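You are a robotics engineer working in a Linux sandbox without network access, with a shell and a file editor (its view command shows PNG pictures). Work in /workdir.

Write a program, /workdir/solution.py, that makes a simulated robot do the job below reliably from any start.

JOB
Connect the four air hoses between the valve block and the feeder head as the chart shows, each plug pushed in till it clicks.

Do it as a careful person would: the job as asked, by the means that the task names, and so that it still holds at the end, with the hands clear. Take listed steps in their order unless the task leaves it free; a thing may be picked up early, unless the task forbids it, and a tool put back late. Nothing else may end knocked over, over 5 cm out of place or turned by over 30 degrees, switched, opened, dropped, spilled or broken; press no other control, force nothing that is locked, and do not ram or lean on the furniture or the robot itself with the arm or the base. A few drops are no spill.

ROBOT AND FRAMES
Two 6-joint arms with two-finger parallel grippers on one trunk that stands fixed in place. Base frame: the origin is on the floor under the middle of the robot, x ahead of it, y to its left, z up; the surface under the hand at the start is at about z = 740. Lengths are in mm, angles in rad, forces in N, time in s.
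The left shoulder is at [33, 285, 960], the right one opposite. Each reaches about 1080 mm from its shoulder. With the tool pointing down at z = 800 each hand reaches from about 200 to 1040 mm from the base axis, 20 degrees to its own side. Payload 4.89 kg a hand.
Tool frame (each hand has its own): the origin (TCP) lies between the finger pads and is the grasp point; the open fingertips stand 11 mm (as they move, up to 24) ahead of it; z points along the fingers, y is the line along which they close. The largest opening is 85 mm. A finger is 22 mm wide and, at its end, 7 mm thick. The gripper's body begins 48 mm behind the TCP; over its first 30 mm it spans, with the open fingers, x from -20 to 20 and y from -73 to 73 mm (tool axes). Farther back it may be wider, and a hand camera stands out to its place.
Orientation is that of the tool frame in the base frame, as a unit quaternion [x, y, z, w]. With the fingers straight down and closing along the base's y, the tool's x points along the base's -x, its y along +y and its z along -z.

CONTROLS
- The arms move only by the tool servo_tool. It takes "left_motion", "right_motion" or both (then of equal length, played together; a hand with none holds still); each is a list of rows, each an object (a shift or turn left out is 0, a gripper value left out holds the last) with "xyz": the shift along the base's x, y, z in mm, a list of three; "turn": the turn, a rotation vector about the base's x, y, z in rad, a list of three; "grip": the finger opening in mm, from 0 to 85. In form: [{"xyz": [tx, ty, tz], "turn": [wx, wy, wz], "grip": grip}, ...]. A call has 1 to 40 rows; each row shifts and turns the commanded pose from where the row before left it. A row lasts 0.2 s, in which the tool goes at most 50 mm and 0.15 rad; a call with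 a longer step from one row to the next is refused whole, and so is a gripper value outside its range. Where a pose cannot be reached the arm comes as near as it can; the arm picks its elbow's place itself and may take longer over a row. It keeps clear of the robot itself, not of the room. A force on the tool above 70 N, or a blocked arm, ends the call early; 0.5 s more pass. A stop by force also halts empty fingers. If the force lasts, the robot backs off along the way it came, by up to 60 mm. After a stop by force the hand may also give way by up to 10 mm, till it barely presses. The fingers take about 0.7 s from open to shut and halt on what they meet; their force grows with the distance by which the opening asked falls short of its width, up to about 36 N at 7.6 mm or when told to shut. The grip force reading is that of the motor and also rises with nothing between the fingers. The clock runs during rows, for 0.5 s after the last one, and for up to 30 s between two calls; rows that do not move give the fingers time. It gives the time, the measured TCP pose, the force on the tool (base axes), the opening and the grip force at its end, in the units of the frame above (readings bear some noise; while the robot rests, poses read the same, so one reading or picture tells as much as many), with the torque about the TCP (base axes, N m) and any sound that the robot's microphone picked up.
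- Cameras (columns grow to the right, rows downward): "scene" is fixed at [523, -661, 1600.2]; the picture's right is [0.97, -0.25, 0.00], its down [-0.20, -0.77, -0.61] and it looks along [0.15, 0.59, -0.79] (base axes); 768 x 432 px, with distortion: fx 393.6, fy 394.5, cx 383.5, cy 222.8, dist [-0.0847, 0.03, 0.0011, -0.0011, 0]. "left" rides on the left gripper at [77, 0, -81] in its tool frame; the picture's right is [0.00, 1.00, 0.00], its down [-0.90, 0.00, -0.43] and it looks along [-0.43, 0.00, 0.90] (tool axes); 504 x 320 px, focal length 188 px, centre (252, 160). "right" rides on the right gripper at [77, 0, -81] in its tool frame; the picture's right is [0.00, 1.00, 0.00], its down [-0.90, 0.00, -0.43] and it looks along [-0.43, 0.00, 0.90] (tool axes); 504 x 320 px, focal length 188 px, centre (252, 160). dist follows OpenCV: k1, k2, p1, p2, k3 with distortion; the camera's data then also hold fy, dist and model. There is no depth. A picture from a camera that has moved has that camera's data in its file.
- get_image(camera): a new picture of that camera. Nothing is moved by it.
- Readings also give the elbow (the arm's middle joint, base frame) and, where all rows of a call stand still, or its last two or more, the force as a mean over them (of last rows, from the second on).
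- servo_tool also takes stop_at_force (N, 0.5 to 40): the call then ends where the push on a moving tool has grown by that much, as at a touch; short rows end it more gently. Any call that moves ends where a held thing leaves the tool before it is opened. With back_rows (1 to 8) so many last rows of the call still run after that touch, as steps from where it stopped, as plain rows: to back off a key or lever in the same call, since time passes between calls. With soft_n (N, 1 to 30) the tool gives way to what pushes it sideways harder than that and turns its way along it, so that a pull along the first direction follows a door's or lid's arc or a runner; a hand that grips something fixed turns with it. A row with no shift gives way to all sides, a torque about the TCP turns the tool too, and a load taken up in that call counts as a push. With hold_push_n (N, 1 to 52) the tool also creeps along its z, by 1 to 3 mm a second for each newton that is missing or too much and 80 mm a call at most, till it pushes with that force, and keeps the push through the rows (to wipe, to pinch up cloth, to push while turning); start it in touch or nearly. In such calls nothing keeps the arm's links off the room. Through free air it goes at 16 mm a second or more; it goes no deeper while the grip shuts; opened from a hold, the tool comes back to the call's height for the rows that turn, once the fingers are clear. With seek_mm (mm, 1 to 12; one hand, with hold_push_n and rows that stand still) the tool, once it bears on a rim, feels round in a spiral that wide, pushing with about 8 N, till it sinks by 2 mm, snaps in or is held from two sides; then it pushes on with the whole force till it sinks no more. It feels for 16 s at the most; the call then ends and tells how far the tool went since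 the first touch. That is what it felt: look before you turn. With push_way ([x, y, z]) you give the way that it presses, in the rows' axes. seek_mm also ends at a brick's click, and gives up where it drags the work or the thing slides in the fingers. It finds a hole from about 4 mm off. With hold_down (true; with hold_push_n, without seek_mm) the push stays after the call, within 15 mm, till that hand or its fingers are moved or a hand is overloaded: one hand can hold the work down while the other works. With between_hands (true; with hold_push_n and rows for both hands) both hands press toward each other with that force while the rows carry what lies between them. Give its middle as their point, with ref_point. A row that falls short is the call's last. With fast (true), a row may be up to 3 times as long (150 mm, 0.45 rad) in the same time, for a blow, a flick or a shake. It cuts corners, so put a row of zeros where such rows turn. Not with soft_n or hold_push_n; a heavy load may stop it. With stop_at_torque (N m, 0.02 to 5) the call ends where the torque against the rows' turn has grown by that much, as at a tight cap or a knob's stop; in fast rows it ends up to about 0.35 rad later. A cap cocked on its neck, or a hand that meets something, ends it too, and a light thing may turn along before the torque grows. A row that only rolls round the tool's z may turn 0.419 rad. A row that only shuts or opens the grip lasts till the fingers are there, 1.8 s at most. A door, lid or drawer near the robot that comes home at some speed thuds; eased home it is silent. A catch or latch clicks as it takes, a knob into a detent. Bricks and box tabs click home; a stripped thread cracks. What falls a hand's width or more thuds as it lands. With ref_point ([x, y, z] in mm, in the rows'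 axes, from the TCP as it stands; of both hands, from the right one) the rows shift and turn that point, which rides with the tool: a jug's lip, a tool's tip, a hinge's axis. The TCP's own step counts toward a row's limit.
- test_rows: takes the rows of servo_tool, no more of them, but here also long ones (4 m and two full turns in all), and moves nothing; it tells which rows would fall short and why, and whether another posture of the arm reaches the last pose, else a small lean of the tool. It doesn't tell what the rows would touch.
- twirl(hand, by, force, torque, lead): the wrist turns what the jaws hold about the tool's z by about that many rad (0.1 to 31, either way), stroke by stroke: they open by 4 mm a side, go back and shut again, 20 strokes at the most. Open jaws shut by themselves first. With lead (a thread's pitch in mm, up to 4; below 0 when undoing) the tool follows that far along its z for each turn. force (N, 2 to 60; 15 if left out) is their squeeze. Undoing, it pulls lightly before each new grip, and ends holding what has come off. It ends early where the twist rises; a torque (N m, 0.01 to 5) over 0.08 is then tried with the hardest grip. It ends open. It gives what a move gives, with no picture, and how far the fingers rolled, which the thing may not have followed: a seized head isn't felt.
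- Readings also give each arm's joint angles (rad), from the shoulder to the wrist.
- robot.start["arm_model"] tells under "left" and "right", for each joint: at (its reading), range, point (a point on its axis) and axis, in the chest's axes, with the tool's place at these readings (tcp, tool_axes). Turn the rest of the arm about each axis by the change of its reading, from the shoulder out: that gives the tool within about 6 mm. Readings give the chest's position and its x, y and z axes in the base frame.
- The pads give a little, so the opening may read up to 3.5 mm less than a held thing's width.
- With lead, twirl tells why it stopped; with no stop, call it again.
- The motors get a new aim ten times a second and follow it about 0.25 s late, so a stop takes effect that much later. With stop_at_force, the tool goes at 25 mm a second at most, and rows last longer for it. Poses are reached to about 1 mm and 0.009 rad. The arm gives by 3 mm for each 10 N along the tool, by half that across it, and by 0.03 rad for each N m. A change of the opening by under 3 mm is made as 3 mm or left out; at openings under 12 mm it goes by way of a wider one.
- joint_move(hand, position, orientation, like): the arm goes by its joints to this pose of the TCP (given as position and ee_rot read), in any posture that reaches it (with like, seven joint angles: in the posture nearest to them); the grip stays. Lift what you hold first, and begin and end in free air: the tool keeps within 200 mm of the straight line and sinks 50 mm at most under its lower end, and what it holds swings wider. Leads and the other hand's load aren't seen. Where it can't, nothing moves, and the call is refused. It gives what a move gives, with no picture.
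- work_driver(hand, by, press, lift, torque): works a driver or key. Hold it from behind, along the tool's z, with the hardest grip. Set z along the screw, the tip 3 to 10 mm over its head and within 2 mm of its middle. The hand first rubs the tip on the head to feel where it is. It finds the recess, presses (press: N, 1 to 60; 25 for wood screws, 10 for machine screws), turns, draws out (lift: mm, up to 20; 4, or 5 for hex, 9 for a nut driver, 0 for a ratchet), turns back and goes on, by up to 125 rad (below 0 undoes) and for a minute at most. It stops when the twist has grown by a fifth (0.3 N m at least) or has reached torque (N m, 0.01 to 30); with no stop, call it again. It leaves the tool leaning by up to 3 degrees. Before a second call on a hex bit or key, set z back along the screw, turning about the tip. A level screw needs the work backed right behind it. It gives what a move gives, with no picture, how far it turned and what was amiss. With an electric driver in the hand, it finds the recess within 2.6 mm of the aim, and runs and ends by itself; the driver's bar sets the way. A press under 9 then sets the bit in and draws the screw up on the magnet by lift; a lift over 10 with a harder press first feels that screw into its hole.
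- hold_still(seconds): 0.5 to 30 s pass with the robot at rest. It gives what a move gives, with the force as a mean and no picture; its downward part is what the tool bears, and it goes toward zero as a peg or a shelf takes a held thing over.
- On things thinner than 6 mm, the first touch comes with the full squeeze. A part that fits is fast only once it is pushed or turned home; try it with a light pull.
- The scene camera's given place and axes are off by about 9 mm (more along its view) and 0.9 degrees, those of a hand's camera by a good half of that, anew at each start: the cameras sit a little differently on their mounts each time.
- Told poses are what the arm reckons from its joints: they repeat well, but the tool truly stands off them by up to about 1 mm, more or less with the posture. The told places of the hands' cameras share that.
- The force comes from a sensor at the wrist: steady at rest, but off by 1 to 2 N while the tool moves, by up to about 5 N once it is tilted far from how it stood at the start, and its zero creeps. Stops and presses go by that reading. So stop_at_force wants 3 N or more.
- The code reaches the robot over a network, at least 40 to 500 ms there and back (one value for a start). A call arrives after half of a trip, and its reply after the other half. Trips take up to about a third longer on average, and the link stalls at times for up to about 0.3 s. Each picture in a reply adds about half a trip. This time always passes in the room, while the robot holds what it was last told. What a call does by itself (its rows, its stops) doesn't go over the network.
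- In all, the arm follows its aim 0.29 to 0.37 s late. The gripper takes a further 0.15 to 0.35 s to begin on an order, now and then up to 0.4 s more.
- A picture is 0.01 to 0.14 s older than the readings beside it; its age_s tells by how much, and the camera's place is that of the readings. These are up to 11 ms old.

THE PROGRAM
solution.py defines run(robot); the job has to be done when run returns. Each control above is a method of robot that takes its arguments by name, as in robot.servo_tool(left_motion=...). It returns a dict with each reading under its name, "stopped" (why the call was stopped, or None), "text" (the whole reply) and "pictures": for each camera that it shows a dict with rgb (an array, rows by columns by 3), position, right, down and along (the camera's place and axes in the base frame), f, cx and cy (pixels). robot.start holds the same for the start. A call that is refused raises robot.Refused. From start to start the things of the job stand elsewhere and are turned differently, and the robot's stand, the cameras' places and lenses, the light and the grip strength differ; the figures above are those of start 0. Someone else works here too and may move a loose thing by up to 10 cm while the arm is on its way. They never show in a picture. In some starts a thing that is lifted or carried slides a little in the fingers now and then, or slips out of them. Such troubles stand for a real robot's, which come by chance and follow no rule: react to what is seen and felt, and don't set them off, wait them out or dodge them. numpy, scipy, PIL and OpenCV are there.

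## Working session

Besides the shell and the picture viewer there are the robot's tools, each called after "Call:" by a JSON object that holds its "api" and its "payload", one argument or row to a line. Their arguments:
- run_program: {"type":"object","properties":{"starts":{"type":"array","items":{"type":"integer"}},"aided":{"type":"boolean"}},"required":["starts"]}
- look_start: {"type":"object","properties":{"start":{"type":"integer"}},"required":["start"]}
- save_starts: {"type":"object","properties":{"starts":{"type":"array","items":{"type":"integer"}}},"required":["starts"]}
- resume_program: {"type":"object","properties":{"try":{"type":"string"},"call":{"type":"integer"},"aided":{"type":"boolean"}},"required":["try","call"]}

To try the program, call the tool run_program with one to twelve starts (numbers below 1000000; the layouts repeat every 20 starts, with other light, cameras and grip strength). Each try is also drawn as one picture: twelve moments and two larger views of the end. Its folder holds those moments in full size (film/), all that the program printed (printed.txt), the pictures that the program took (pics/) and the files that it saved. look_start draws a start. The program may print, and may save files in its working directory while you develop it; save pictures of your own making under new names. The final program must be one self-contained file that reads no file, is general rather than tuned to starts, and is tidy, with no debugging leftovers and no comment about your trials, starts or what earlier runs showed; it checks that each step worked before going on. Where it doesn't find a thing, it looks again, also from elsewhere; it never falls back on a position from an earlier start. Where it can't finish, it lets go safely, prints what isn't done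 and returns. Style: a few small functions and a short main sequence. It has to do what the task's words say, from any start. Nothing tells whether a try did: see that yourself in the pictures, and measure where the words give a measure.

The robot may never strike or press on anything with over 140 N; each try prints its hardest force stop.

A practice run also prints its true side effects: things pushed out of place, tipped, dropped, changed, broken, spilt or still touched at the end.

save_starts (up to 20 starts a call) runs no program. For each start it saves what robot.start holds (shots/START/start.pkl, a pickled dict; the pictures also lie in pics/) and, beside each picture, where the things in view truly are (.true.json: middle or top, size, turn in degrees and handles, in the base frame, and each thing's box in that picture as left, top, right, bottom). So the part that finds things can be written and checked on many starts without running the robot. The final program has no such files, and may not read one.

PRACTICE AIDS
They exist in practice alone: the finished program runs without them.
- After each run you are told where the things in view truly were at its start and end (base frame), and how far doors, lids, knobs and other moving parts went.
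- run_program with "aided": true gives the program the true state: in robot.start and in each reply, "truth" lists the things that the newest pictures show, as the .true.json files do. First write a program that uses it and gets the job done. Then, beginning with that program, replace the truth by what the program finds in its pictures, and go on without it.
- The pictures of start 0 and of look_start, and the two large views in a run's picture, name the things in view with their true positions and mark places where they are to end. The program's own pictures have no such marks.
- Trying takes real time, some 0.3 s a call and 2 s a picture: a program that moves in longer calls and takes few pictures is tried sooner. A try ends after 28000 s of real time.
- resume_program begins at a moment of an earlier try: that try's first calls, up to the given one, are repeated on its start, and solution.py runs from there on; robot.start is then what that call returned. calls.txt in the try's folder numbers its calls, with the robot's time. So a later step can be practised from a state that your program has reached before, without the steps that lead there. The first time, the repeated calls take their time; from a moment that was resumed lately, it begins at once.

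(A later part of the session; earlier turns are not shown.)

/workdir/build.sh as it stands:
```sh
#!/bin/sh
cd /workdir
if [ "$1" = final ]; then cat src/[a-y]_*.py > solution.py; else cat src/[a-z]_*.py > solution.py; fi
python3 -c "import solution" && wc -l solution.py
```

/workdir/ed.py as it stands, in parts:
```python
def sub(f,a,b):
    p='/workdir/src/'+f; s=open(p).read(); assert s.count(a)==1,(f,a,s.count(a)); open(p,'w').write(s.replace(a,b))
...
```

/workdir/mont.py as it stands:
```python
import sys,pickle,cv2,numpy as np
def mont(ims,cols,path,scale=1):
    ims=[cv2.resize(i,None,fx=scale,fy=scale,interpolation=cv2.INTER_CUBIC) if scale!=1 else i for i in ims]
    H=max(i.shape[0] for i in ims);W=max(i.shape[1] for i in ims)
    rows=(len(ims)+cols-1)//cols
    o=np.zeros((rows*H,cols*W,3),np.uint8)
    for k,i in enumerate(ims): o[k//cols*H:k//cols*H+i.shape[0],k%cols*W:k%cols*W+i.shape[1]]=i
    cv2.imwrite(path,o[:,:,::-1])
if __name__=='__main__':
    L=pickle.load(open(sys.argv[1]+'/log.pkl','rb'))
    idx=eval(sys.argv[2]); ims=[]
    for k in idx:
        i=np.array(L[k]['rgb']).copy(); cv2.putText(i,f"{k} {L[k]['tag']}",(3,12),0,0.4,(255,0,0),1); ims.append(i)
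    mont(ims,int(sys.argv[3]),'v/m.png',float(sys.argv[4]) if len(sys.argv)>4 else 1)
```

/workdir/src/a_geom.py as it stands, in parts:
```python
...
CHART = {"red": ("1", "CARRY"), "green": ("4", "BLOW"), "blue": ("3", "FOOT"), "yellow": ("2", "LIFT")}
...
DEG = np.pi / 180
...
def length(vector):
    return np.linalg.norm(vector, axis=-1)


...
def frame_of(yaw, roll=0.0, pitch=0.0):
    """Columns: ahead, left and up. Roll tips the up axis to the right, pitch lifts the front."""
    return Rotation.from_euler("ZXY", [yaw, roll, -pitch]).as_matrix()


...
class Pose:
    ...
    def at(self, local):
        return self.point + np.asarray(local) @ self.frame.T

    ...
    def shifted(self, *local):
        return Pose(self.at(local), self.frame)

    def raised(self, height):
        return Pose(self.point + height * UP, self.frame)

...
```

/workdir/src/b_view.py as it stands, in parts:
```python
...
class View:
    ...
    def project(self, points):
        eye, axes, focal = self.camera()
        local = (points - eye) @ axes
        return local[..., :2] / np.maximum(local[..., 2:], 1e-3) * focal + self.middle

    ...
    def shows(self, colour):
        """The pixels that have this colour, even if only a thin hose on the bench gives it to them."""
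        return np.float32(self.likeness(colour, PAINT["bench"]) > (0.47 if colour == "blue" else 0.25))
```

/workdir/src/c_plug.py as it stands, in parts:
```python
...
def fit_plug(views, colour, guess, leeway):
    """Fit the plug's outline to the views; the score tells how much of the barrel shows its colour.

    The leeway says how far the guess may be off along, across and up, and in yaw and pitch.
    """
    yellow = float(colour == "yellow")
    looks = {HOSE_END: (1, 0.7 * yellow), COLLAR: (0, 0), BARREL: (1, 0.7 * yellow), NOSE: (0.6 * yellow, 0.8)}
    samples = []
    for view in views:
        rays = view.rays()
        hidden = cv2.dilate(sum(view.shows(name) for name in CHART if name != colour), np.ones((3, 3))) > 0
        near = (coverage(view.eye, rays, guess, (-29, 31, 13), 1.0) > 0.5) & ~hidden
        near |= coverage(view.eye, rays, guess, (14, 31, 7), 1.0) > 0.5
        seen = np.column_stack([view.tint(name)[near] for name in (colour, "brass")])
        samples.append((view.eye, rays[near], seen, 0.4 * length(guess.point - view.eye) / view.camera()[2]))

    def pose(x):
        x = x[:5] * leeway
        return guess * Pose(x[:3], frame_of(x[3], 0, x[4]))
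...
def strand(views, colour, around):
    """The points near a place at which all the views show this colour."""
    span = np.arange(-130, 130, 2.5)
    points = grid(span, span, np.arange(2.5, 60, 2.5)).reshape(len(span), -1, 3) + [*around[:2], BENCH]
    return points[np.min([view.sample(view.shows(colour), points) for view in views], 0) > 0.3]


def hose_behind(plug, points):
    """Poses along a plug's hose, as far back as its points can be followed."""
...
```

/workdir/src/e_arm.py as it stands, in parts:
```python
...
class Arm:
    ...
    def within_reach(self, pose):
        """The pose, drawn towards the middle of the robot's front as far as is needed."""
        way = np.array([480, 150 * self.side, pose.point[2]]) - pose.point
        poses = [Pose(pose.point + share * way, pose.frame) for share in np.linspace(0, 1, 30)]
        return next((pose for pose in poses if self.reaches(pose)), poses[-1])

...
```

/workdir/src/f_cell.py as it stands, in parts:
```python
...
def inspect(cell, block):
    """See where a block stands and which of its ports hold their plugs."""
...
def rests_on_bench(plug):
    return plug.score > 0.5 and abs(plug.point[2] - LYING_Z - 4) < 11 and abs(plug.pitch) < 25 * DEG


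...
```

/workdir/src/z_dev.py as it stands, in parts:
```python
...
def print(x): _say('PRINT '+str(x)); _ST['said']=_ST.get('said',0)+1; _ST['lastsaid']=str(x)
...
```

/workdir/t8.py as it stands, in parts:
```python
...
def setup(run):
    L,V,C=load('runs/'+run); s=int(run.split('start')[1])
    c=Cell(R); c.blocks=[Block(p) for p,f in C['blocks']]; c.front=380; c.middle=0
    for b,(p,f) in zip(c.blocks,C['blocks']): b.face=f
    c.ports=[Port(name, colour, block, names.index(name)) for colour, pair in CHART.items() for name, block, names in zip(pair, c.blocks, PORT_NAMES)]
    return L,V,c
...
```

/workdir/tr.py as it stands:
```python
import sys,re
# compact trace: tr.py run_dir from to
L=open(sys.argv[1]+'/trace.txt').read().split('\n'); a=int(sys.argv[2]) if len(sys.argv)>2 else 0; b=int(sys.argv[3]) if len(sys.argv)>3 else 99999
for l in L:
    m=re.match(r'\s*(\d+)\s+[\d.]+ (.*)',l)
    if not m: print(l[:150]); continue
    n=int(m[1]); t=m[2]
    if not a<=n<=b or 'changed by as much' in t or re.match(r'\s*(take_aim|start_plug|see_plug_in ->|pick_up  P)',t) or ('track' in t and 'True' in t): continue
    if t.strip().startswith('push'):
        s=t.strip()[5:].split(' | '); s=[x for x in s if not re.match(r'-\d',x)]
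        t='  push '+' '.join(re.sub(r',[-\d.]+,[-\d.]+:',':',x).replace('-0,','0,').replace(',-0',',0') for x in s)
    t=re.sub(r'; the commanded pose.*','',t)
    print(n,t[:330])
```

```bash
cd /workdir && cat src/g_pick.py src/h_insert.py src/i_main.py src/z_dev.py
```

```text
# ---------------------------------------------------------------- picking a plug up

@dataclass
class Study:
    """A loose plug as seen from close by."""
    plug: Pose
    hose: list  # poses along its hose
    others: np.ndarray  # points of all other plugs and hose near it
    views: list


@dataclass
class Grasp:
    arm: Arm
    tool: Pose
    opening: float
    true: bool  # whether it holds the plug well enough to plug it in


def refit(views, colour, plug):
    plug = fit_plug(views, colour, plug, np.array([5, 5, 4, 0.2, 0.1]))
    if not rests_on_bench(plug):
        raise Setback("the plug is no longer where it was seen")
    return plug


def study_plug(cell, plug, colour):
    views = look_down(cell, plug.at([-15, 0, 0]), ((20, 55), (20, -55), (-60, 0)))
    clouds = {name: strand(views, name, plug.point) for name in CHART}

    def right_way_round(plug):
        return min(len(hose_behind(plug, clouds[colour])), 3) + 2 * np.any(length(clouds["yellow"] - plug.at([22, 0, 0])) < 4)

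    plug = refit(views, colour, max(plug, plug * Pose(np.zeros(3), frame_of(np.pi)), key=right_way_round))
    hose = hose_behind(plug, clouds[colour])
    spine = [plug.at([along, 0, 0]) for along in range(-28, 28, 4)] + [spot.point for spot in hose]
    # Brass counts as yellow, so the nose is left out of that cloud.
    for name, own, reach, height in ((colour, spine, 13.5, 42), ("yellow", plug.at([20, 0, 0]), 10, 28)):
        clouds[name] = clouds[name][(distance_on_plan(clouds[name], own) > reach) | (clouds[name][:, 2] > BENCH + height)]
    others = np.vstack(list(clouds.values()))
    return Study(plug, hose, others[clearance(others, cell.blocks) > 0], views)


def hold_for(yaw, roll, lean, opening, point):
    """The tool's pose with the fingers round a point and their lowest corner just over the bench."""
    frame = tool_axes(yaw, roll, lean)
    tips = grid([-11, 11], [-opening / 2 - 7, opening / 2 + 7], [FINGER]).reshape(-1, 3) @ frame.T
    height = BENCH + 1 - tips[:, 2].min()
    return Pose(point + frame[:, 2] * (height - point[2]) / frame[2, 2], frame)


def entry_roll(cell, arm, port):
    """The roll about the port's axis at which the hand best gets there, and the room that it then has."""
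    options = []
    for roll in np.array([0, 8, -8, 16, -16, 24, -24, 32, -32]) * DEG:
        frame = tool_axes(port.pose.yaw, roll, LEAN)
        tools = [Pose(port.pose.at([depth, 0, 0]) - GRIP * frame[:, 2], frame) for depth in (-17, -45, -70)]
        if all(arm.reaches(tool) for tool in tools):
            room = min(clearance(tool.at(hand_outline(24)), [cell.neighbour(port.block)]).min() for tool in tools)
            options.append((min(room, 10) - 3 * abs(roll), room, roll))
    return max(options)[:0:-1] if options else (0.0, -np.inf)


def grasps(cell, study, port):
    """Ways to take the plug or its hose, each with its cost.

    The fingers may come askew, as the plug swings into line when they shut.
    """
    for arm, (behind, spot) in product(cell.arms, enumerate([study.plug] + study.hose)):
        enters = entry_roll(cell, arm, port)[1] > 0
        to_port = arm.stretch(Pose(port.pose.point, tool_axes(0, 0, LEAN)))
        turns, rolls, leans = ((0, 25, -25), (0,), (0,)) if behind else (range(-60, 61, 10), (0, 8, -8, 15, -15, 22, -22), (15, 0, 30))
        for flip, turn, roll, lean in product((0, 180), turns, rolls, leans):
            opening, yaw = 24 + min(0.3 * abs(turn), 12), spot.yaw + (flip + turn) * DEG
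            tool = hold_for(yaw, roll * DEG, lean * DEG, opening, spot.point - (2.5 - abs(turn) / 30) * heading(yaw))
            true = enters and (behind, flip, roll, lean) == (0, 0, 0, 15)
            shallow = max(tool.at([0, 0, FINGER])[2] - BENCH - 4, 0)
            if shallow < 5:
                cost = (turn / 25) ** 2 + 7 * (not true) + shallow + flip / 180 + abs(roll) / 20 + lean / 100
                cost += min(behind, 1) * (2 + 0.5 * behind) + max(arm.stretch(tool), to_port) / 1000
                yield cost, Grasp(arm, tool, opening, true)


def plan_grasp(cell, study, port):
    """The best way to take the plug: a true hold if there is room for it, else one to move it with."""
    options = []
    for cost, grasp in grasps(cell, study, port):
        caught = np.all(abs(grasp.tool.local(study.others)[:, :2]) < [13, grasp.opening / 2 + 8], axis=1).sum() > 3
        repeats = sum(length(tool.point - grasp.tool.point) < 8 and tool.axis @ grasp.tool.axis > 0.96 for tool in cell.tried)
        cost += 14 * caught + 7 * (caught and grasp.true) + 3 * repeats
        grasp.true &= not caught
        options.append((cost, grasp))
    for _, grasp in sorted(options, key=lambda option: option[0]):
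        way = [grasp.tool.shifted(0, 0, -back) for back in (0, 40, 80)]
        if all(grasp.arm.reaches(tool) and cell.room(tool, grasp.opening) > 3 for tool in way):
            cell.tried.append(grasp.tool)
            return grasp
    raise Setback("there is no room for the fingers at the plug")


def touch_down(arm, tool):
    """Lower the hand to a pose till it touches. Gives how much higher than expected that was."""
    arm.move(tool.shifted(0, 0, -12), step=10, guard=8)
    arm.move(tool.shifted(0, 0, -9))
    arm.shift(14 * tool.frame[:, 2], rows=7, stop_at_force=4)
    return arm.pose.point[2] + 1 - tool.point[2]


def pick_up(cell, study, port):
    """Take a plug from the bench. Gives the grasp."""
    grasp = plan_grasp(cell, study, port)
    arm = cell.take(grasp.arm)
    arm.fly(grasp.tool.shifted(0, 0, -130).raised(55), grip=grasp.opening)
    arm.move(grasp.tool.shifted(0, 0, -70), guard=8)
    plug = refit(study.views + [arm.look()], port.colour, study.plug)
    shift, turn = (plug.point - study.plug.point) * [1, 1, 0], frame_of(plug.yaw - study.plug.yaw)
    tool = Pose(grasp.tool.point + shift, turn @ grasp.tool.frame)
    arm.move(tool.shifted(0, 0, -60), guard=8)
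    early = touch_down(arm, tool)
    arm.servo([{"xyz": [0, 0, 1]}, {"grip": 0}])
    if arm.width < 1.5:
        raise Setback("the fingers missed the plug")
    pitch = plug.pitch if abs(plug.pitch) > 4 * DEG else 0.0
    height = LYING_Z + BARREL[1] * abs(np.sin(pitch))
    grasp.true &= abs(early) < 1.8 and abs(plug.point[2] - height) < 3 and pitch < LEAN and 13.5 < arm.width < 15.8
    if grasp.true:
        plug = Pose(np.array([*plug.point[:2], height + early]), frame_of(arm.angles(arm.pose)[0], 0, pitch))
        plug.point -= arm.pose.local(plug.point)[1] * arm.pose.frame[:, 1]
    arm.held, arm.full = arm.pose.inverse() * plug, arm.width
    return grasp


def free_spot(cell, arm, colour, others):
    """A place near the held plug where it can be taken with a true hold, with no hose across the way there."""
    plug = arm.pose * arm.held
    ways = grid(*2 * [np.arange(-120, 121, 8)], [0]).reshape(-1, 3)
    spots = ways + [*plug.point[:2], LYING_Z]
    cost = np.maximum(length(ways), 60 - length(ways)) + 5 * np.maximum(70 - clearance(spots, cell.blocks), 0)
    cost += 5 * np.maximum(cell.front + 70 - spots[:, 0], 0) + 8 * np.maximum(32 - distance_on_plan(spots, others), 0)
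    passed = distance_on_plan(arm.pose.point + np.linspace(0.2, 1, 12)[:, None, None] * ways, others[others[:, 2] > BENCH + 12])
    cost += 150 * (passed.min(0) < 14)
    for port in cell.ports:
        if port.colour == colour and port.plugged:
            span, side = port.pose.local(spots), np.sign(port.pose.local(plug.point)[1])
            cost += 5 * np.maximum(length(span) - 360, 0) + np.maximum(90 - side * span[:, 1], 0)
    for way in ways[np.argsort(cost)[:200]]:
        tools = [Pose(arm.pose.point + share * way, arm.pose.frame) for share in (0.3, 0.6, 1)]
        if arm.reaches(tools[-1]) and min(cell.room(tool, 15) for tool in tools) > 0:
            return Pose(plug.point + way, plug.frame)
    return plug


def lay_down(cell, arm, colour, others=np.zeros((0, 3))):
    """Put the held plug down at a free place, or where its way there is barred."""
    with excused():
        if arm.pose.point[2] < BENCH + 35:
            arm.carry((arm.pose * arm.held).raised(10))
        arm.carry(free_spot(cell, arm, colour, others), guard=4.5)
    cell.last_seen[colour] = [arm.pose.point]
    if arm.holding:
        arm.shift([0, 0, BENCH + 15 - arm.pose.point[2]], rows=20, stop_at_force=4)
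    arm.servo([{"xyz": [0, 0, 2]}, {"grip": max(arm.width + 10, 26)}])
    arm.held = None
    arm.rise()


# ---------------------------------------------------------------- plugging in

def above(port):
    """Where a held plug and the block's face are both in the camera's view, with no ring behind the plug."""
    return port.pose.shifted(-42, PORT_PITCH / 2 * (1 if port.index > 1 else -1), 100)


def bring_to(cell, arm, port):
    """Carry the held plug round the front of the blocks to above its port."""
    goal = above(port)
    plug = (arm.pose * arm.held).raised(130)
    arm.carry(plug)
    side = np.sign(plug.point[1] - goal.point[1])
    for block, end in product(sorted(cell.blocks, key=lambda block: -side * block.place[1]), (side, -side)):
        way = np.linspace(plug.point, goal.point, 30) - 75 * UP
        corner = block.pose.shifted(-70, 130 * end, 95)
        if clearance(way, [block]).min() < 5 and (corner.point[1] - plug.point[1]) * side < 80:
            plug = arm.within_reach(corner * arm.held.inverse()) * arm.held
            arm.carry(plug)
    arm.carry(goal)


def take_aim(arm, port, roll):
    """See how the plug sits in the fingers and where the port is. Gives the pose for the nose at the hole."""
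    views = [arm.look()]
    track(port.block, views)
    plug = fit_plug(views, port.colour, arm.pose * arm.held, np.array([4, 0.2, 0.1, 0.01, 0.06]))
    if plug.score < 0.6:
        raise Setback("the plug does not show in the fingers")
    arm.held = arm.pose.inverse() * plug
    rolled = Pose(np.zeros(3), frame_of(0, roll))
    arm.carry(port.pose.shifted(-69, 0, 70))
    arm.carry((port.pose * rolled).shifted(-69, 0, 10))
    if not track(port.block, views + [arm.look()]):
        raise Setback("the port does not show clearly")
    return port.pose * rolled


def push(arm, hole, tip, force, deepest):
    """Push a point of the tool along the hole's axis till a click, the force or the depth, giving way sideways.

    Gives where the point got to and the force on it there, both in the hole's frame.
    """
    arm.servo([{}, {}, {}])
    rest, clicks = arm.force, arm.clicks
    for _ in range(60):
        offset, load = hole.local(arm.pose.at(tip)), (arm.force - rest) @ hole.frame
        if arm.clicks > clicks or offset[0] > deepest or -load[0] > (force if offset[0] > 3.5 else 9):
            break
        step = np.clip(0.2 * load if offset[0] > 3 or load[0] < -1.5 else -0.7 * offset, -1, 1)
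        step[0] = 1.5 if -load[0] < 20 else 2.5
        arm.servo([{"xyz": (hole.frame @ step).tolist()}, {}, {}])
    arm.shift(hole.frame @ [0.35 * load[0], 0, 0])
    return offset, load


def start_plug(arm, port, hole):
    """Feel for the hole with the held plug, push it in as far as this hold allows, and let go."""
    clicks, nose = arm.clicks, arm.held.at([NOSE[1], 0, 0])
    deepest = min(SEAT + 2, -arm.held.shifted(NOSE[1], 0, 0).local([-11, 0, FINGER])[0] - 1)
    pecks, aim = list(PECKS), hole
    for _ in range(len(PECKS) + 3):
        arm.carry(aim.shifted(-33, 0, 0), step=10)
        arm.carry(aim.shifted(-31, 0, 0), guard=None)
        offset, load = push(arm, aim, nose, 19, deepest)
        if offset[0] > 5 or not pecks:
            break
        arm.shift(-6 * hole.axis)
        # On the hole's bevel the sideways force points to its middle.
        on_bevel = length(load[1:]) > 0.3 * abs(load[0]) and offset[0] > 0.5
        aim = aim.shifted(0, *(offset + load / length(load[1:]))[1:]) if on_bevel else hole.shifted(0, *pecks.pop(0))
    if offset[0] <= 5:
        raise Setback("the plug does not find the hole")
    port.block.plugged.add(port.index)
    port.clicked = arm.clicks > clicks
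    arm.grip(24)
    arm.held = None
    arm.rise(BENCH + 150)


def brace_pose(cell, arm, port):
    """A pose with the shut fingers just behind the block, as near to the port's axis as the arm gets."""
    for aside, roll, lean in product((0, 20, 40), (35, 45), (0, -12)):
        frame = tool_axes(port.pose.yaw, -arm.side * roll * DEG, lean * DEG)
        tip = port.pose.at([98, arm.side * aside, 12])
        tool = Pose(tip - FINGER * frame[:, 2], frame)
        if arm.reaches(tool) and min(cell.room(tool.raised(height), 0) for height in (0, 30, 60)) > 0 \
                and abs(port.block.pose.local(tip)[1]) < 92:
            return tool


def see_plug_in(cell, arm, port):
    """The pose of the plug that sticks in a port."""
    views = look_from(cell.take(arm), [facing(port.pose.point, port.pose.yaw + turn, 20, 85, 110) for turn in (0.45, -0.45)])
    if not track(port.block, views):
        raise Setback("the port does not show clearly")
    plug = fit_plug(views, port.colour, port.pose.shifted(SEAT - 3 - NOSE[1], 0, 0), np.array([5, 2, 3, 0.1, 0.15]))
    if plug.score < 0.5:
        raise Setback("the plug has come out of its port")
    return plug


def hold_block(cell, arm, port):
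    """Set the arm's shut fingers against the back of the port's block. Gives the way back, empty if it failed."""
    brace = brace_pose(cell, arm, port)
    if brace is None:
        return []
    way = [brace.raised(130).shifted(0, 0, -60), brace.raised(70), brace]
    try:
        arm.fly(way[0], grip=0)
        arm.move(way[1], guard=8)
        arm.move(brace, step=10, guard=8)
        arm.shift(-18 * port.pose.axis, rows=9, stop_at_force=5)
    except Setback as setback:
        print(setback)
        arm.park()
        return []
    return way[::-1]


def press_home(cell, port):
    """Take a started plug by its collar and push on its barrel, with the other hand behind the block."""
    def drawback(arm):
        cramped, alone = entry_roll(cell, arm, port)[1] < 0, brace_pose(cell, cell.other(arm), port) is None
        return cramped, alone, arm.stretch(Pose(port.pose.point, tool_axes(0, 0, LEAN)))

    arm = min(cell.arms, key=drawback)
    plug, roll = see_plug_in(cell, arm, port), entry_roll(cell, arm, port)[0]
    hole = port.pose * Pose(np.zeros(3), frame_of(0, roll))
    depth = hole.local(plug.point)[0] + NOSE[1]
    frame = tool_axes(hole.yaw, roll, LEAN)
    tool = Pose(hole.at([depth - 54, 0, -2]) - GRIP * frame[:, 2], frame)
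    arm.move(tool.shifted(0, 0, -70), grip=24)
    arm.move(tool, step=10, guard=8)
    arm.move(tool)
    arm.grip(0)
    way_back, clicks = hold_block(cell, cell.other(arm), port), arm.clicks
    _, load = push(arm, hole, arm.pose.local(hole.at([depth - 2.5, 0, 0])), 52, SEAT + (9 if way_back else 4))
    port.clicked = arm.clicks > clicks or -load[0] > 50
    arm.grip(24)
    arm.move(tool)
    for pose in way_back:
        cell.other(arm).move(pose, step=20)
    cell.take(arm).rise(BENCH + 150)


def make_way(cell, port):
    """If the other block stands too close before a port, push it a little aside."""
    if max(entry_roll(cell, arm, port)[1] for arm in cell.arms) > 3:
        return
    block = cell.neighbour(port.block)
    side, arm = np.sign(block.pose.local(port.pose.point)[1]), cell.nearest_arm(block.place)
    frame = tool_axes(block.pose.yaw, -side * 20 * DEG)
    tools = [Pose(block.pose.at([depth, 122 * side, 10]) - FINGER * frame[:, 2], frame) for depth in (40, 25, 12)]
    tool = next((tool for tool in tools if cell.room(tool, 0) > 3), tools[-1])
    arm.fly(tool.shifted(0, 0, -90), grip=0)
    arm.move(tool, guard=8)
    inward = -side * block.pose.frame[:, 1]
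    arm.shift(25 * inward, rows=10, stop_at_force=5)
    goal = arm.pose.point + 18 * inward
    for _ in range(10):
        if (goal - arm.pose.point) @ inward > 2:
            arm.shift(4 * inward, rows=2)
    arm.shift(-25 * inward, rows=2)
    inspect(cell, block)


# ---------------------------------------------------------------- the job

def choose_end(cell, ends):
    """Which port of a hose comes next, and the plug for it."""
    free = [port for port in ends if not port.plugged]
    plugs = loose_plugs(cell, ends[0].colour, len(free))
    aside = np.mean([plug.point[1] for plug in plugs]) - np.mean([block.place[1] for block in cell.blocks])
    if abs(aside) > 225 or len(plugs) == 1:
        # Inner plug to the near port, so that the other plug stays clear of the hoses before the blocks.
        plug = min(plugs, key=lambda plug: aside * plug.point[1])
        port = max(free, key=lambda port: aside * port.pose.point[1])
    else:
        # Front plug first; the left one of the pair goes to the left, so that the hose does not cross itself.
        plug, other = sorted(plugs, key=lambda plug: plug.point[0])
        leftward = (plug.point - other.point) @ left_of(bearing(plug.axis + other.axis))
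        port = max(free, key=lambda port: leftward * port.pose.point[1])
    cell.last_seen[port.colour] = [(other.point + port.pose.at([-100, 0, 0])) / 2 for other in plugs if other is not plug] or [plug.point]
    return port, plug


def plug_in_next(cell, ends):
    """Bring one more plug of a hose into its port, or to a place where it is easier to take."""
    port, plug = choose_end(cell, ends)
    study = study_plug(cell, plug, port.colour)
    grasp = pick_up(cell, study, port)
    if not grasp.true:
        return lay_down(cell, grasp.arm, port.colour, study.others)
    bring_to(cell, grasp.arm, port)
    hole = take_aim(grasp.arm, port, entry_roll(cell, grasp.arm, port)[0])
    start_plug(grasp.arm, port, hole)


def let_go(cell, colour):
    """Put down what the hands hold and take them up."""
    for arm in 2 * cell.arms:
        with excused():
            if arm.holding:
                lay_down(cell, arm, colour)
            arm.held = None
            if arm.pose.point[2] < BENCH + 80 and arm.width < 20:
                arm.grip(24)
            arm.rise()


def connect(cell, colour):
    ends = [port for port in cell.ports if port.colour == colour]
    for _ in range(14):
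        started = [port for port in ends if port.plugged and not port.clicked]
        try:
            if started:
                press_home(cell, started[0])
            elif not all(port.clicked for port in ends):
                plug_in_next(cell, ends)
        except Setback as setback:
            print(f"{colour} hose: {setback}")
            let_go(cell, colour)
            for block in cell.blocks:
                inspect(cell, block)


def run(robot):
    cell = Cell(robot)
    for _ in range(3):
        with excused():
            if not cell.ports:
                survey(cell)
            for port in cell.ports:
                if not port.plugged:
                    make_way(cell, port)
            for colour in CHART:
                connect(cell, colour)
            for block in cell.blocks:
                inspect(cell, block)
            if all(port.clicked for port in cell.ports):
                break
    for arm in 2 * cell.arms:
        with excused():
            arm.park()
    missing = [f"{colour} hose at {name}" for colour, pair in CHART.items() for name in pair
               if not any(port.clicked and port.name == name for port in cell.ports)]
    print("Not done: " + ", ".join(missing) if missing else "All four hoses are connected.")




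# ================= dev logging (not in the final file)
import pickle as _pk, traceback as _tb, functools as _ft
_LOG=[]; _TXT=[]; _ST={'n':0,'t':0,'truth':[],'depth':0}
def _f(x):
    if isinstance(x,Pose): return f"P({x.point[0]:.1f},{x.point[1]:.1f},{x.point[2]:.1f} y{x.yaw/DEG:.1f} p{x.pitch/DEG:.1f} s{x.score:.2f})"
    if isinstance(x,(float,np.floating)): return f"{x:.2f}"
    if isinstance(x,np.ndarray): return str(np.round(x,2).tolist()) if x.size<9 else 'arr'
    if isinstance(x,(list,tuple)): return '['+' '.join(map(_f,x[:4]))+(f' ..{len(x)}' if len(x)>4 else '')+']'
    if isinstance(x,Port): return f"{x.colour}@{x.name}"
    if isinstance(x,Arm): return x.name
    if isinstance(x,Block): return f"B({x.place[0]:.1f},{x.place[1]:.1f},{x.place[2]:.1f} y{x.place[3]/DEG:.1f})"
    if isinstance(x,Grasp): return f"G({x.arm.name} {np.round(x.arm.angles(x.tool)/DEG).tolist()} o{x.opening} {x.true} w{x.arm.width})"
    if isinstance(x,View): return f"v{x.picture.get('k')}"
    if isinstance(x,(Cell,Study)): return ''
    return str(x)[:60]
def _say(s): _TXT.append(f"{_ST['n']:4d} {_ST['t']:6.1f} "+' '*_ST['depth']+s)
class _Proxy:
    def __init__(s,r): s.r=r; s.start=r.start; s.Refused=r.Refused
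    def __getattr__(s,name):
        def call(**k):
            _ST['n']+=1; o=getattr(s.r,name)(**k)
            if 'clock' in o: _ST['t']=o['clock']
            if name=='get_image':
                p=o['pictures'][k['camera']]; p['k']=len(_LOG); _ST['truth']=o.get('truth') or []
                _LOG.append(dict(p,cam=k['camera'],truth=_ST['truth'],tag=str(_ST['n']),last=_ST.get(k['camera'])))
            if name=='servo_tool':
                h='left' if 'left_motion' in k else 'right'; _ST[h]={q:v for q,v in o.items() if q not in('pictures','truth')}
                ex=[x for x in o['text'].split('\n') if not x.startswith(('left','right','chest','clock','hardest','stops so'))]
                if _ST.get('push'):
                    hole,tip,arm=_ST['push']; arm.reading=o
                    _ST.setdefault('rest',arm.force); q=hole.local(arm.pose.at(tip)); f=(arm.force-_ST['rest'])@hole.frame
                    _ST['line'].append(f"{q[0]:.1f},{q[1]:.1f},{q[2]:.1f}:{-f[0]:.0f},{f[1]:.0f},{f[2]:.0f}{o.get('heard','')}{'STOP' if o['stopped'] else ''}")
                elif ex and not(k.get('stop_at_force',9) in(4,5) and not o.get('heard') and 'as was asked' in str(o['stopped'])): _say(f"  . {h} {o[h+'_position']} F{o[h+'_contact_force']} w{o[h+'_width']} "+' '.join(ex).replace('the force on the tool changed by as much as was asked','GUARD')[:200])
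            return o
        return call
def _near(colour,p):
    T=[t for t in _ST['truth'] if t['name']==colour+' plug']
    if not T: return ''
    t=min(T,key=lambda t:length(np.array(t['centre'])-p.point)); y=(t['yaw']+90)*DEG; pi=(t['tilt']-90)*DEG
    c=np.array(t['centre'])-2.5*heading(y,pi)
    return f" err{_f((p.point-c)@p.frame)} dy{wrap(p.yaw-y)/DEG:.1f} truepitch{t['tilt']-90}"
def _trace(name):
    fn=globals()[name]
    def w(*a,**k):
        if name=='push': _ST.update(push=(a[1],a[2],a[0]),line=[]); _ST.pop('rest',None)
        if name in _OPEN: _say(f"{name} "+' '.join(map(_f,a))+(str(k) if k else ''))
        _ST['depth']+=1
        try: r=fn(*a,**k)
        except Setback as e: _say(f"!! {name}: {e}"); raise
        finally: _ST['depth']-=1; _ST['push']=None
        if name=='push': _say('push '+' | '.join(_ST['line']))
        elif name=='fit_plug': _say(f"fit {_f(a[0])} {_f(r)} moved{_f(a[2].local(r.point))}"+_near(a[1],r))
        elif name=='track': _say(f"track {_f(a[0])} {_f(a[1])} {r} n={len(sightings(a[1],a[0],3))}")
        elif name=='survey': _say('survey '+_f(a[0].blocks)+_f([x.corner for x in a[0].arms])+str([np.round(x.mount,3).tolist()+np.round(x.cast,2).tolist() for x in a[0].arms])); _ST['cal']={x.name:(x.mount.copy(),x.cast.copy()) for x in a[0].arms}; _ST['blocks']=[(b.place.copy(),b.face) for b in a[0].blocks]
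        elif name=='inspect': _say(f'inspect {_f(a[1])} {a[1].plugged}')
        elif name=='hold_block': _say(f'hold_block {a[1].name} {len(r)}')
        elif name=='plan_grasp': _say(f'plan {_f(r)} at {_f(a[1].plug.local(r.tool.at([0,0,GRIP])).round())} dyaw {wrap(r.arm.angles(r.tool)[0]-a[1].plug.yaw)/DEG:.0f} hose{len(a[1].hose)}')
        elif r is not None: _say(f"{name} -> {_f(r)}")
        return r
    globals()[name]=w
_OPEN=['connect','pick_up','lay_down','bring_to','take_aim','start_plug','press_home','let_go']
for _n in _OPEN+['push','fit_plug','track','survey','touch_down','free_spot','see_plug_in','inspect','plan_grasp','hold_block']:
    if _n in globals(): _trace(_n)
_run=run; _print=print
def print(x): _say('PRINT '+str(x)); _ST['said']=_ST.get('said',0)+1; _ST['lastsaid']=str(x)
def run(robot):
    try: _run(_Proxy(robot))
    except Exception: _say(_tb.format_exc()); _print(_tb.format_exc()[-600:])
    finally:
        _print(_ST.get('said'),_ST.get('lastsaid'))
        open('trace.txt','w').write('\n'.join(_TXT)+'\n'); _pk.dump([dict(l,rgb=np.asarray(l['rgb'],np.uint8)) for l in _LOG],open('log.pkl','wb')); _pk.dump({k:_ST.get(k) for k in('cal','blocks')},open('cal.pkl','wb'))
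```

```bash
cd /workdir && cat dl.py && python3 tr.py runs/014_start17 | grep -n -E "v21[5-9]|v22[0-9]" | cut -c1-220 | head -20
```

```text
import pickle,glob,sys,re
exec(''.join(open(f).read() for f in sorted(glob.glob('/workdir/src/[a-y]_*.py'))))
from mont import mont
np.set_printoptions(precision=1,suppress=True,linewidth=170)
class FA:
    def __init__(s,n,m,c): s.name=n; s.mount=m; s.cast=c
def load(run):
    L=pickle.load(open(run+'/log.pkl','rb')); C=pickle.load(open(run+'/cal.pkl','rb'))
    A={h:FA(h,*C['cal'][h]) if C['cal'] else FA(h,np.zeros(7),np.ones(3)) for h in SIDE}
    class VV:
        def __getitem__(s,k): return View(A[L[k]['cam']],L[k])
    return L,VV(),C
def toolpose(l):
    h=l['cam']; return Pose(np.array(l['last'][h+'_position']),Rotation.from_quat(l['last'][h+'_ee_rot']).as_matrix())
def show(run,idx,cols=3,scale=1):
    L=pickle.load(open(run+'/log.pkl','rb')); ims=[]
    for k in idx:
        i=np.array(L[k]['rgb']).copy(); cv2.putText(i,f"v{k}",(3,14),0,0.5,(255,0,255),1); ims.append(i)
    mont(ims,cols,'/workdir/v/m.png',scale)
if __name__=='__main__': show(sys.argv[1],eval(sys.argv[2]),int(sys.argv[3]),float(sys.argv[4]) if len(sys.argv)>4 else 1)
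213:888  fit [v218 v219] P(518.5,180.6,747.4 y54.6 p7.9 s0.82) moved[-4.09, 1.06, 0.04] err[-4.59, 0.57, -0.63] dy-175.4 truepitch7
214:895   fit [v220 v221 v222] P(518.9,178.9,744.5 y53.3 p3.5 s0.09) moved[-1.61, -1.26, -2.69] err[-5.9, -0.83, -3.8] dy-176.7 truepitch7
```

```bash
cd /workdir && cat tr.py pr.py sh2.py ends.py && nproc && free -g
```

```text
import sys,re
# compact trace: tr.py run_dir from to
L=open(sys.argv[1]+'/trace.txt').read().split('\n'); a=int(sys.argv[2]) if len(sys.argv)>2 else 0; b=int(sys.argv[3]) if len(sys.argv)>3 else 99999
for l in L:
    m=re.match(r'\s*(\d+)\s+[\d.]+ (.*)',l)
    if not m: print(l[:150]); continue
    n=int(m[1]); t=m[2]
    if not a<=n<=b or 'changed by as much' in t or re.match(r'\s*(take_aim|start_plug|see_plug_in ->|pick_up  P)',t) or ('track' in t and 'True' in t): continue
    if t.strip().startswith('push'):
        s=t.strip()[5:].split(' | '); s=[x for x in s if not re.match(r'-\d',x)]
        t='  push '+' '.join(re.sub(r',[-\d.]+,[-\d.]+:',':',x).replace('-0,','0,').replace(',-0',',0') for x in s)
    t=re.sub(r'; the commanded pose.*','',t)
    print(n,t[:330])
import sys,re,glob
# setbacks with one line of context
for d in sorted(glob.glob(f'runs/{sys.argv[1]}_start*')):
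    L=open(d+'/trace.txt').read().split('\n'); n=sum(' lay_down ' in l for l in L); ph=sum(' press_home  ' in l for l in L)
    print('==',d[5:],'lay',n,'press',ph)
    if len(sys.argv)>2 and d.split('start')[1] in sys.argv[2:]: continue
    ctx=''
    for l in L:
        m=re.match(r'\s*(\d+)\s+[\d.]+ (.*)',l)
        if not m: print(l[:150]); continue
        t=m[2].strip()
        if re.match(r'(pick_up  |lay_down|bring_to|take_aim|start_plug|press_home|let_go)',t): ctx=re.sub(r'P\(.*?\)|\[v.*?\]','',t)[:40]
        if t.startswith('.') and 'heard: snap' not in t: print(m[1],ctx,'|',re.sub(r'stopped in row|; the comm.*|\(\w+ hand\): ','',t)[:130])
        elif t.startswith('PRINT') and 'All four' not in t and 'in the way' not in t: print(m[1],ctx,'|',t[6:110])
import sys,pickle,cv2,numpy as np
from mont import mont
# sh2.py "014_start6:56,57 014_start9:3" cols scale
ims=[]
for part in sys.argv[1].split():
    r,ks=part.split(':'); L=pickle.load(open(f'runs/{r}/log.pkl','rb'))
    for k in ks.split(','):
        i=np.array(L[int(k)]['rgb']).copy(); cv2.putText(i,f"{r.split('start')[1]}:v{k}",(3,14),0,0.5,(255,0,255),1); ims.append(i)
mont(ims,int(sys.argv[2]),'v/m.png',float(sys.argv[3]) if len(sys.argv)>3 else 1)
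import sys,glob,pickle,cv2,numpy as np
from mont import mont
ims=[]
for d in sorted(glob.glob(f'runs/{sys.argv[1]}_start*')):
    L=pickle.load(open(d+'/log.pkl','rb'))
    i=np.array(L[-5]['rgb']).copy()[:250,40:460]; i=np.ascontiguousarray(i); cv2.putText(i,d.split('start')[1],(3,16),0,0.6,(255,0,255),2); ims.append(i)
mont(ims,4,'v/m.png',0.9)
2
               total        used        free      shared  buff/cache   available
Mem:               3           0           3           0           0           3
Swap:              0           0           0
```

```bash
cd /workdir && cat > t11.py <<'E'
from t8 import *
L,V,c=setup('014_start17'); vs=[V[k] for k in (220,221,222)]
print([(q['centre'],q['yaw'],q['tilt']) for q in L[220]['truth'] if q['name']=='green plug'])
for yaw in (54.6,54.6-180):
  g=Pose(np.array([518.5,180.6,747.4]),frame_of(yaw*DEG))
  p=fit_plug(vs,'green',g,np.array([5,5,4,0.2,0.1])); print(p.point,p.yaw/DEG,p.pitch/DEG,p.score,[round(fit_plug([v],'green',p,np.array([.01,.01,.01,.001,.001])).score,2) for v in vs])
clouds={n:strand(vs,n,g.point) for n in CHART}
for q in (g,g*Pose(np.zeros(3),frame_of(np.pi))): print(len(hose_behind(q,clouds['green'])), np.any(length(clouds["yellow"] - q.at([22, 0, 0])) < 4))
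ims=[]
for v in vs:
    u,w=v.project(g.point).astype(int); i=np.ascontiguousarray(np.array(v.picture['rgb'])[max(w-40,0):w+40,u-50:u+50]); ims.append(cv2.resize(i,(400,320),interpolation=cv2.INTER_CUBIC))
mont(ims,3,'v/m.png',1)
E
python3 t11.py
```

```text
[([651.0, -66.0, 788.0], -92.0, 91), ([520.0, 182.0, 749.0], 140.0, 97)]
[518.3 178.7 746.2] 52.97566411280109 3.3664315390716677 0.41885285224566016 [np.float64(0.46), np.float64(0.75), np.float64(0.41)]
[519.7 179.9 746.2] -126.31276409410097 -3.3589789217348285 0.44083328643307224 [np.float64(0.49), np.float64(0.76), np.float64(0.47)]
0 False
7 False
```

View /workdir/v/m.png

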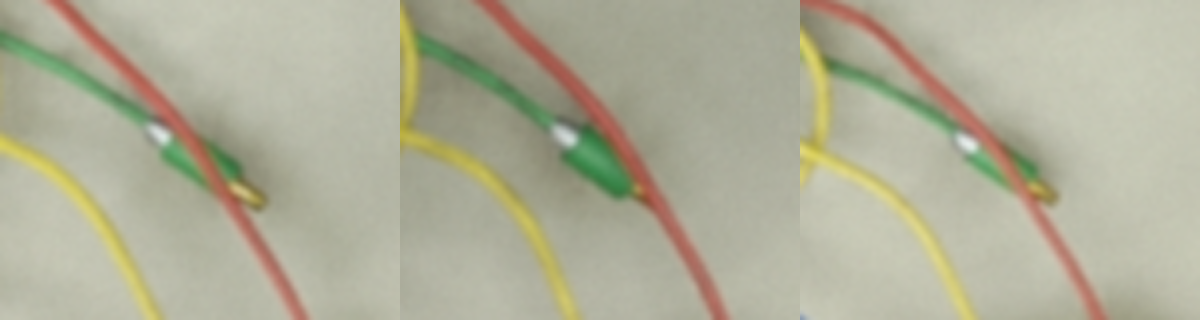

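```bash
cd /workdir && python3 - <<'E'
from ed import sub
import inspect,ed
print(inspect.getsource(ed))
E
sed -i 's/np.ones((3, 3))) > 0$/np.ones((4, 4))) > 0/' src/c_plug.py && sed -i 's/return plug.score > 0.5 and abs(plug.point\[2\]/return plug.score > 0.4 and abs(plug.point[2]/' src/f_cell.py && sed -i 's/np.ones((4, 4))) > 0$/np.ones((5, 5))) > 0/' src/c_plug.py && python3 t11.py && python3 t8.py
```

```text
def sub(f,a,b):
    p='/workdir/src/'+f; s=open(p).read(); assert s.count(a)==1,(f,a,s.count(a)); open(p,'w').write(s.replace(a,b))
def between(f,a,b,new):
    p='/workdir/src/'+f; s=open(p).read(); i=s.index(a); j=s.index(b,i) if b else len(s); open(p,'w').write(s[:i]+new+s[j:])

[([651.0, -66.0, 788.0], -92.0, 91), ([520.0, 182.0, 749.0], 140.0, 97)]
[518.3 179.2 745.8] 53.07571892698159 9.38924140910818 0.4880001209071636 [np.float64(0.51), np.float64(0.76), np.float64(0.44)]
[519.2 179.  748.7] -126.83471137437917 -7.454051936399177 0.5129043173136812 [np.float64(0.56), np.float64(0.76), np.float64(0.53)]
0 False
7 False
17 [520.7  48.  749.8] 142 -10 0.75 [([519.0, 49.0, 749.0], 80), ([527.0, 66.0, 748.0], 90)] 3 3268
    left [-44.2   0.   -0. ] [-33.3   1.1 -10.9] False 1.0
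    spot [536.7  32.  760.8] [544.7  64.  760.8]
17 [605.6 174.1 748.3] 69 15 0.75 [([651.0, -67.0, 788.0], 90), ([607.0, 177.0, 749.0], 98)] 7 1425
    left [59.3  0.  30. ] [-2.5  0.5  2.1] False 1.3
    spot [573.6 142.1 759.3] [573.6 142.1 759.3]
17 [518.1 179.4 746.5] 52 5 0.5 [([651.0, -66.0, 788.0], 91), ([520.0, 182.0, 749.0], 97)] 4 5574
    left [52.3  0.  -0. ] [-2.6  0.  -1.5] False 1.4
    spot [494.1 211.4 757.5] [502.1 155.4 757.5]
9 [591.6 100.9 748. ] 38 6 0.77 [([609.0, 130.0, 788.0], 90), ([594.0, 102.0, 748.0], 90)] 6 1730
    left [32.7  0.  -0. ] [-40.4   1.5   0.7] False 1.5
    spot [487.6 116.9 759. ] [511.6  52.9 759. ]
6 [671.8 319.9 746.8] 75 1 0.78 [([651.0, 329.0, 747.0], 90), ([672.0, 322.0, 748.0], 87)] 7 2070
    left [72.3  0.  -0. ] [-40.7   0.7  -1.7] False 1.3
    spot [695.8 303.9 757.8] [647.8 335.9 757.8]
[(358, True, 387), (374, True, 445), (265, True, 523), (180, True, 615), (132, True, 719), (129, np.False_, 831)] 794.4518214846626
```

```bash
cd /workdir && cat > t11.py <<'E'
from t8 import *
L,V,c=setup('014_start17'); vs=[V[k] for k in (220,221,222)]
g=Pose(np.array([520,182,747.4]),frame_of(60*DEG))
cl=strand(vs,'green',g.point)
for q in (g,g*Pose(np.zeros(3),frame_of(np.pi))): print([h.point.round() for h in hose_behind(q,cl)])
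ims=[]
for v in vs:
    i=np.array(v.picture['rgb']).copy(); ims.append(i)
for v in vs:
    ims.append(np.uint8(np.dstack([v.shows('green')*255,v.shows('yellow')*255,v.shows('blue')*255])))
mont(ims,3,'v/m.png',1)
E
python3 t11.py
```

```text
[array([498., 151., 746.]), array([490., 139., 747.]), array([483., 127., 747.]), array([480., 120., 747.])]
[]
```

View /workdir/v/m.png

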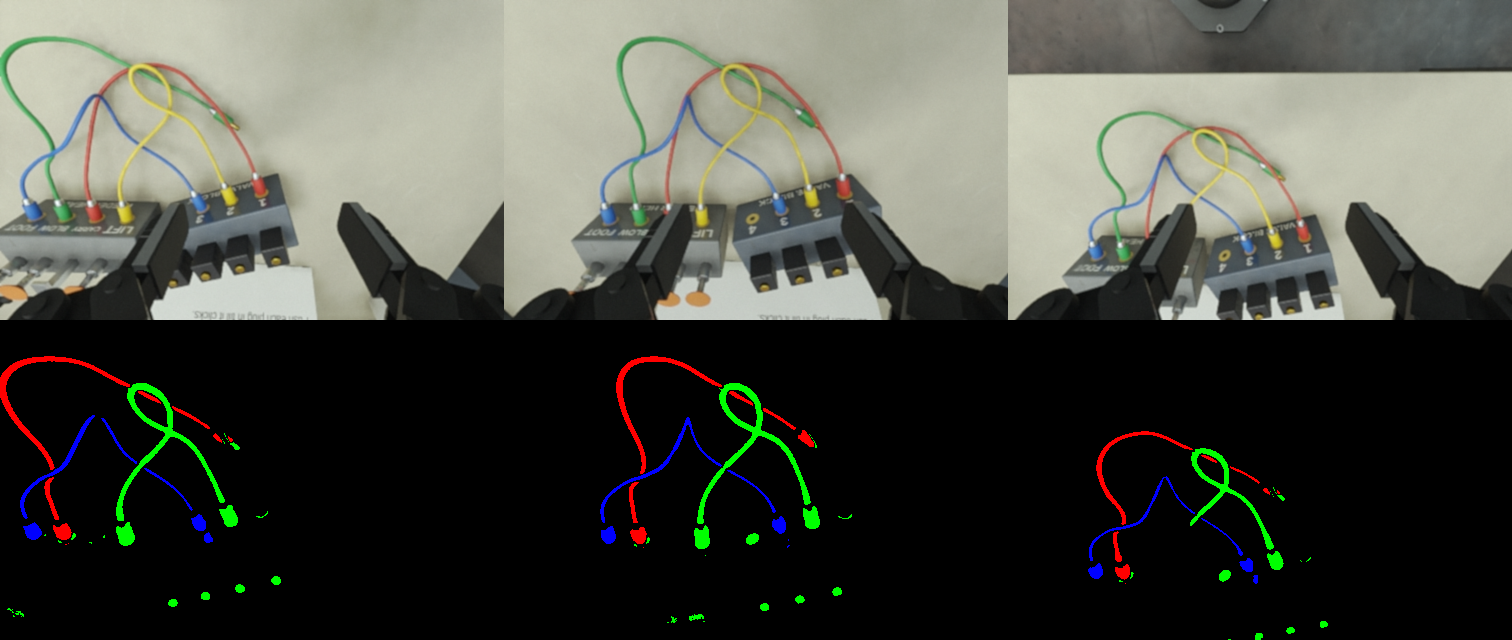

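```bash
cd /workdir && python3 - <<'E'
from ed import sub
sub('h_insert.py',"way = [brace.raised(130).shifted(0, 0, -60), brace.raised(70), brace]","way = [arm.within_reach(brace.raised(130).shifted(0, 0, -60)), brace.raised(70), brace]")
E
./build.sh
```

```text
1198 solution.py
```

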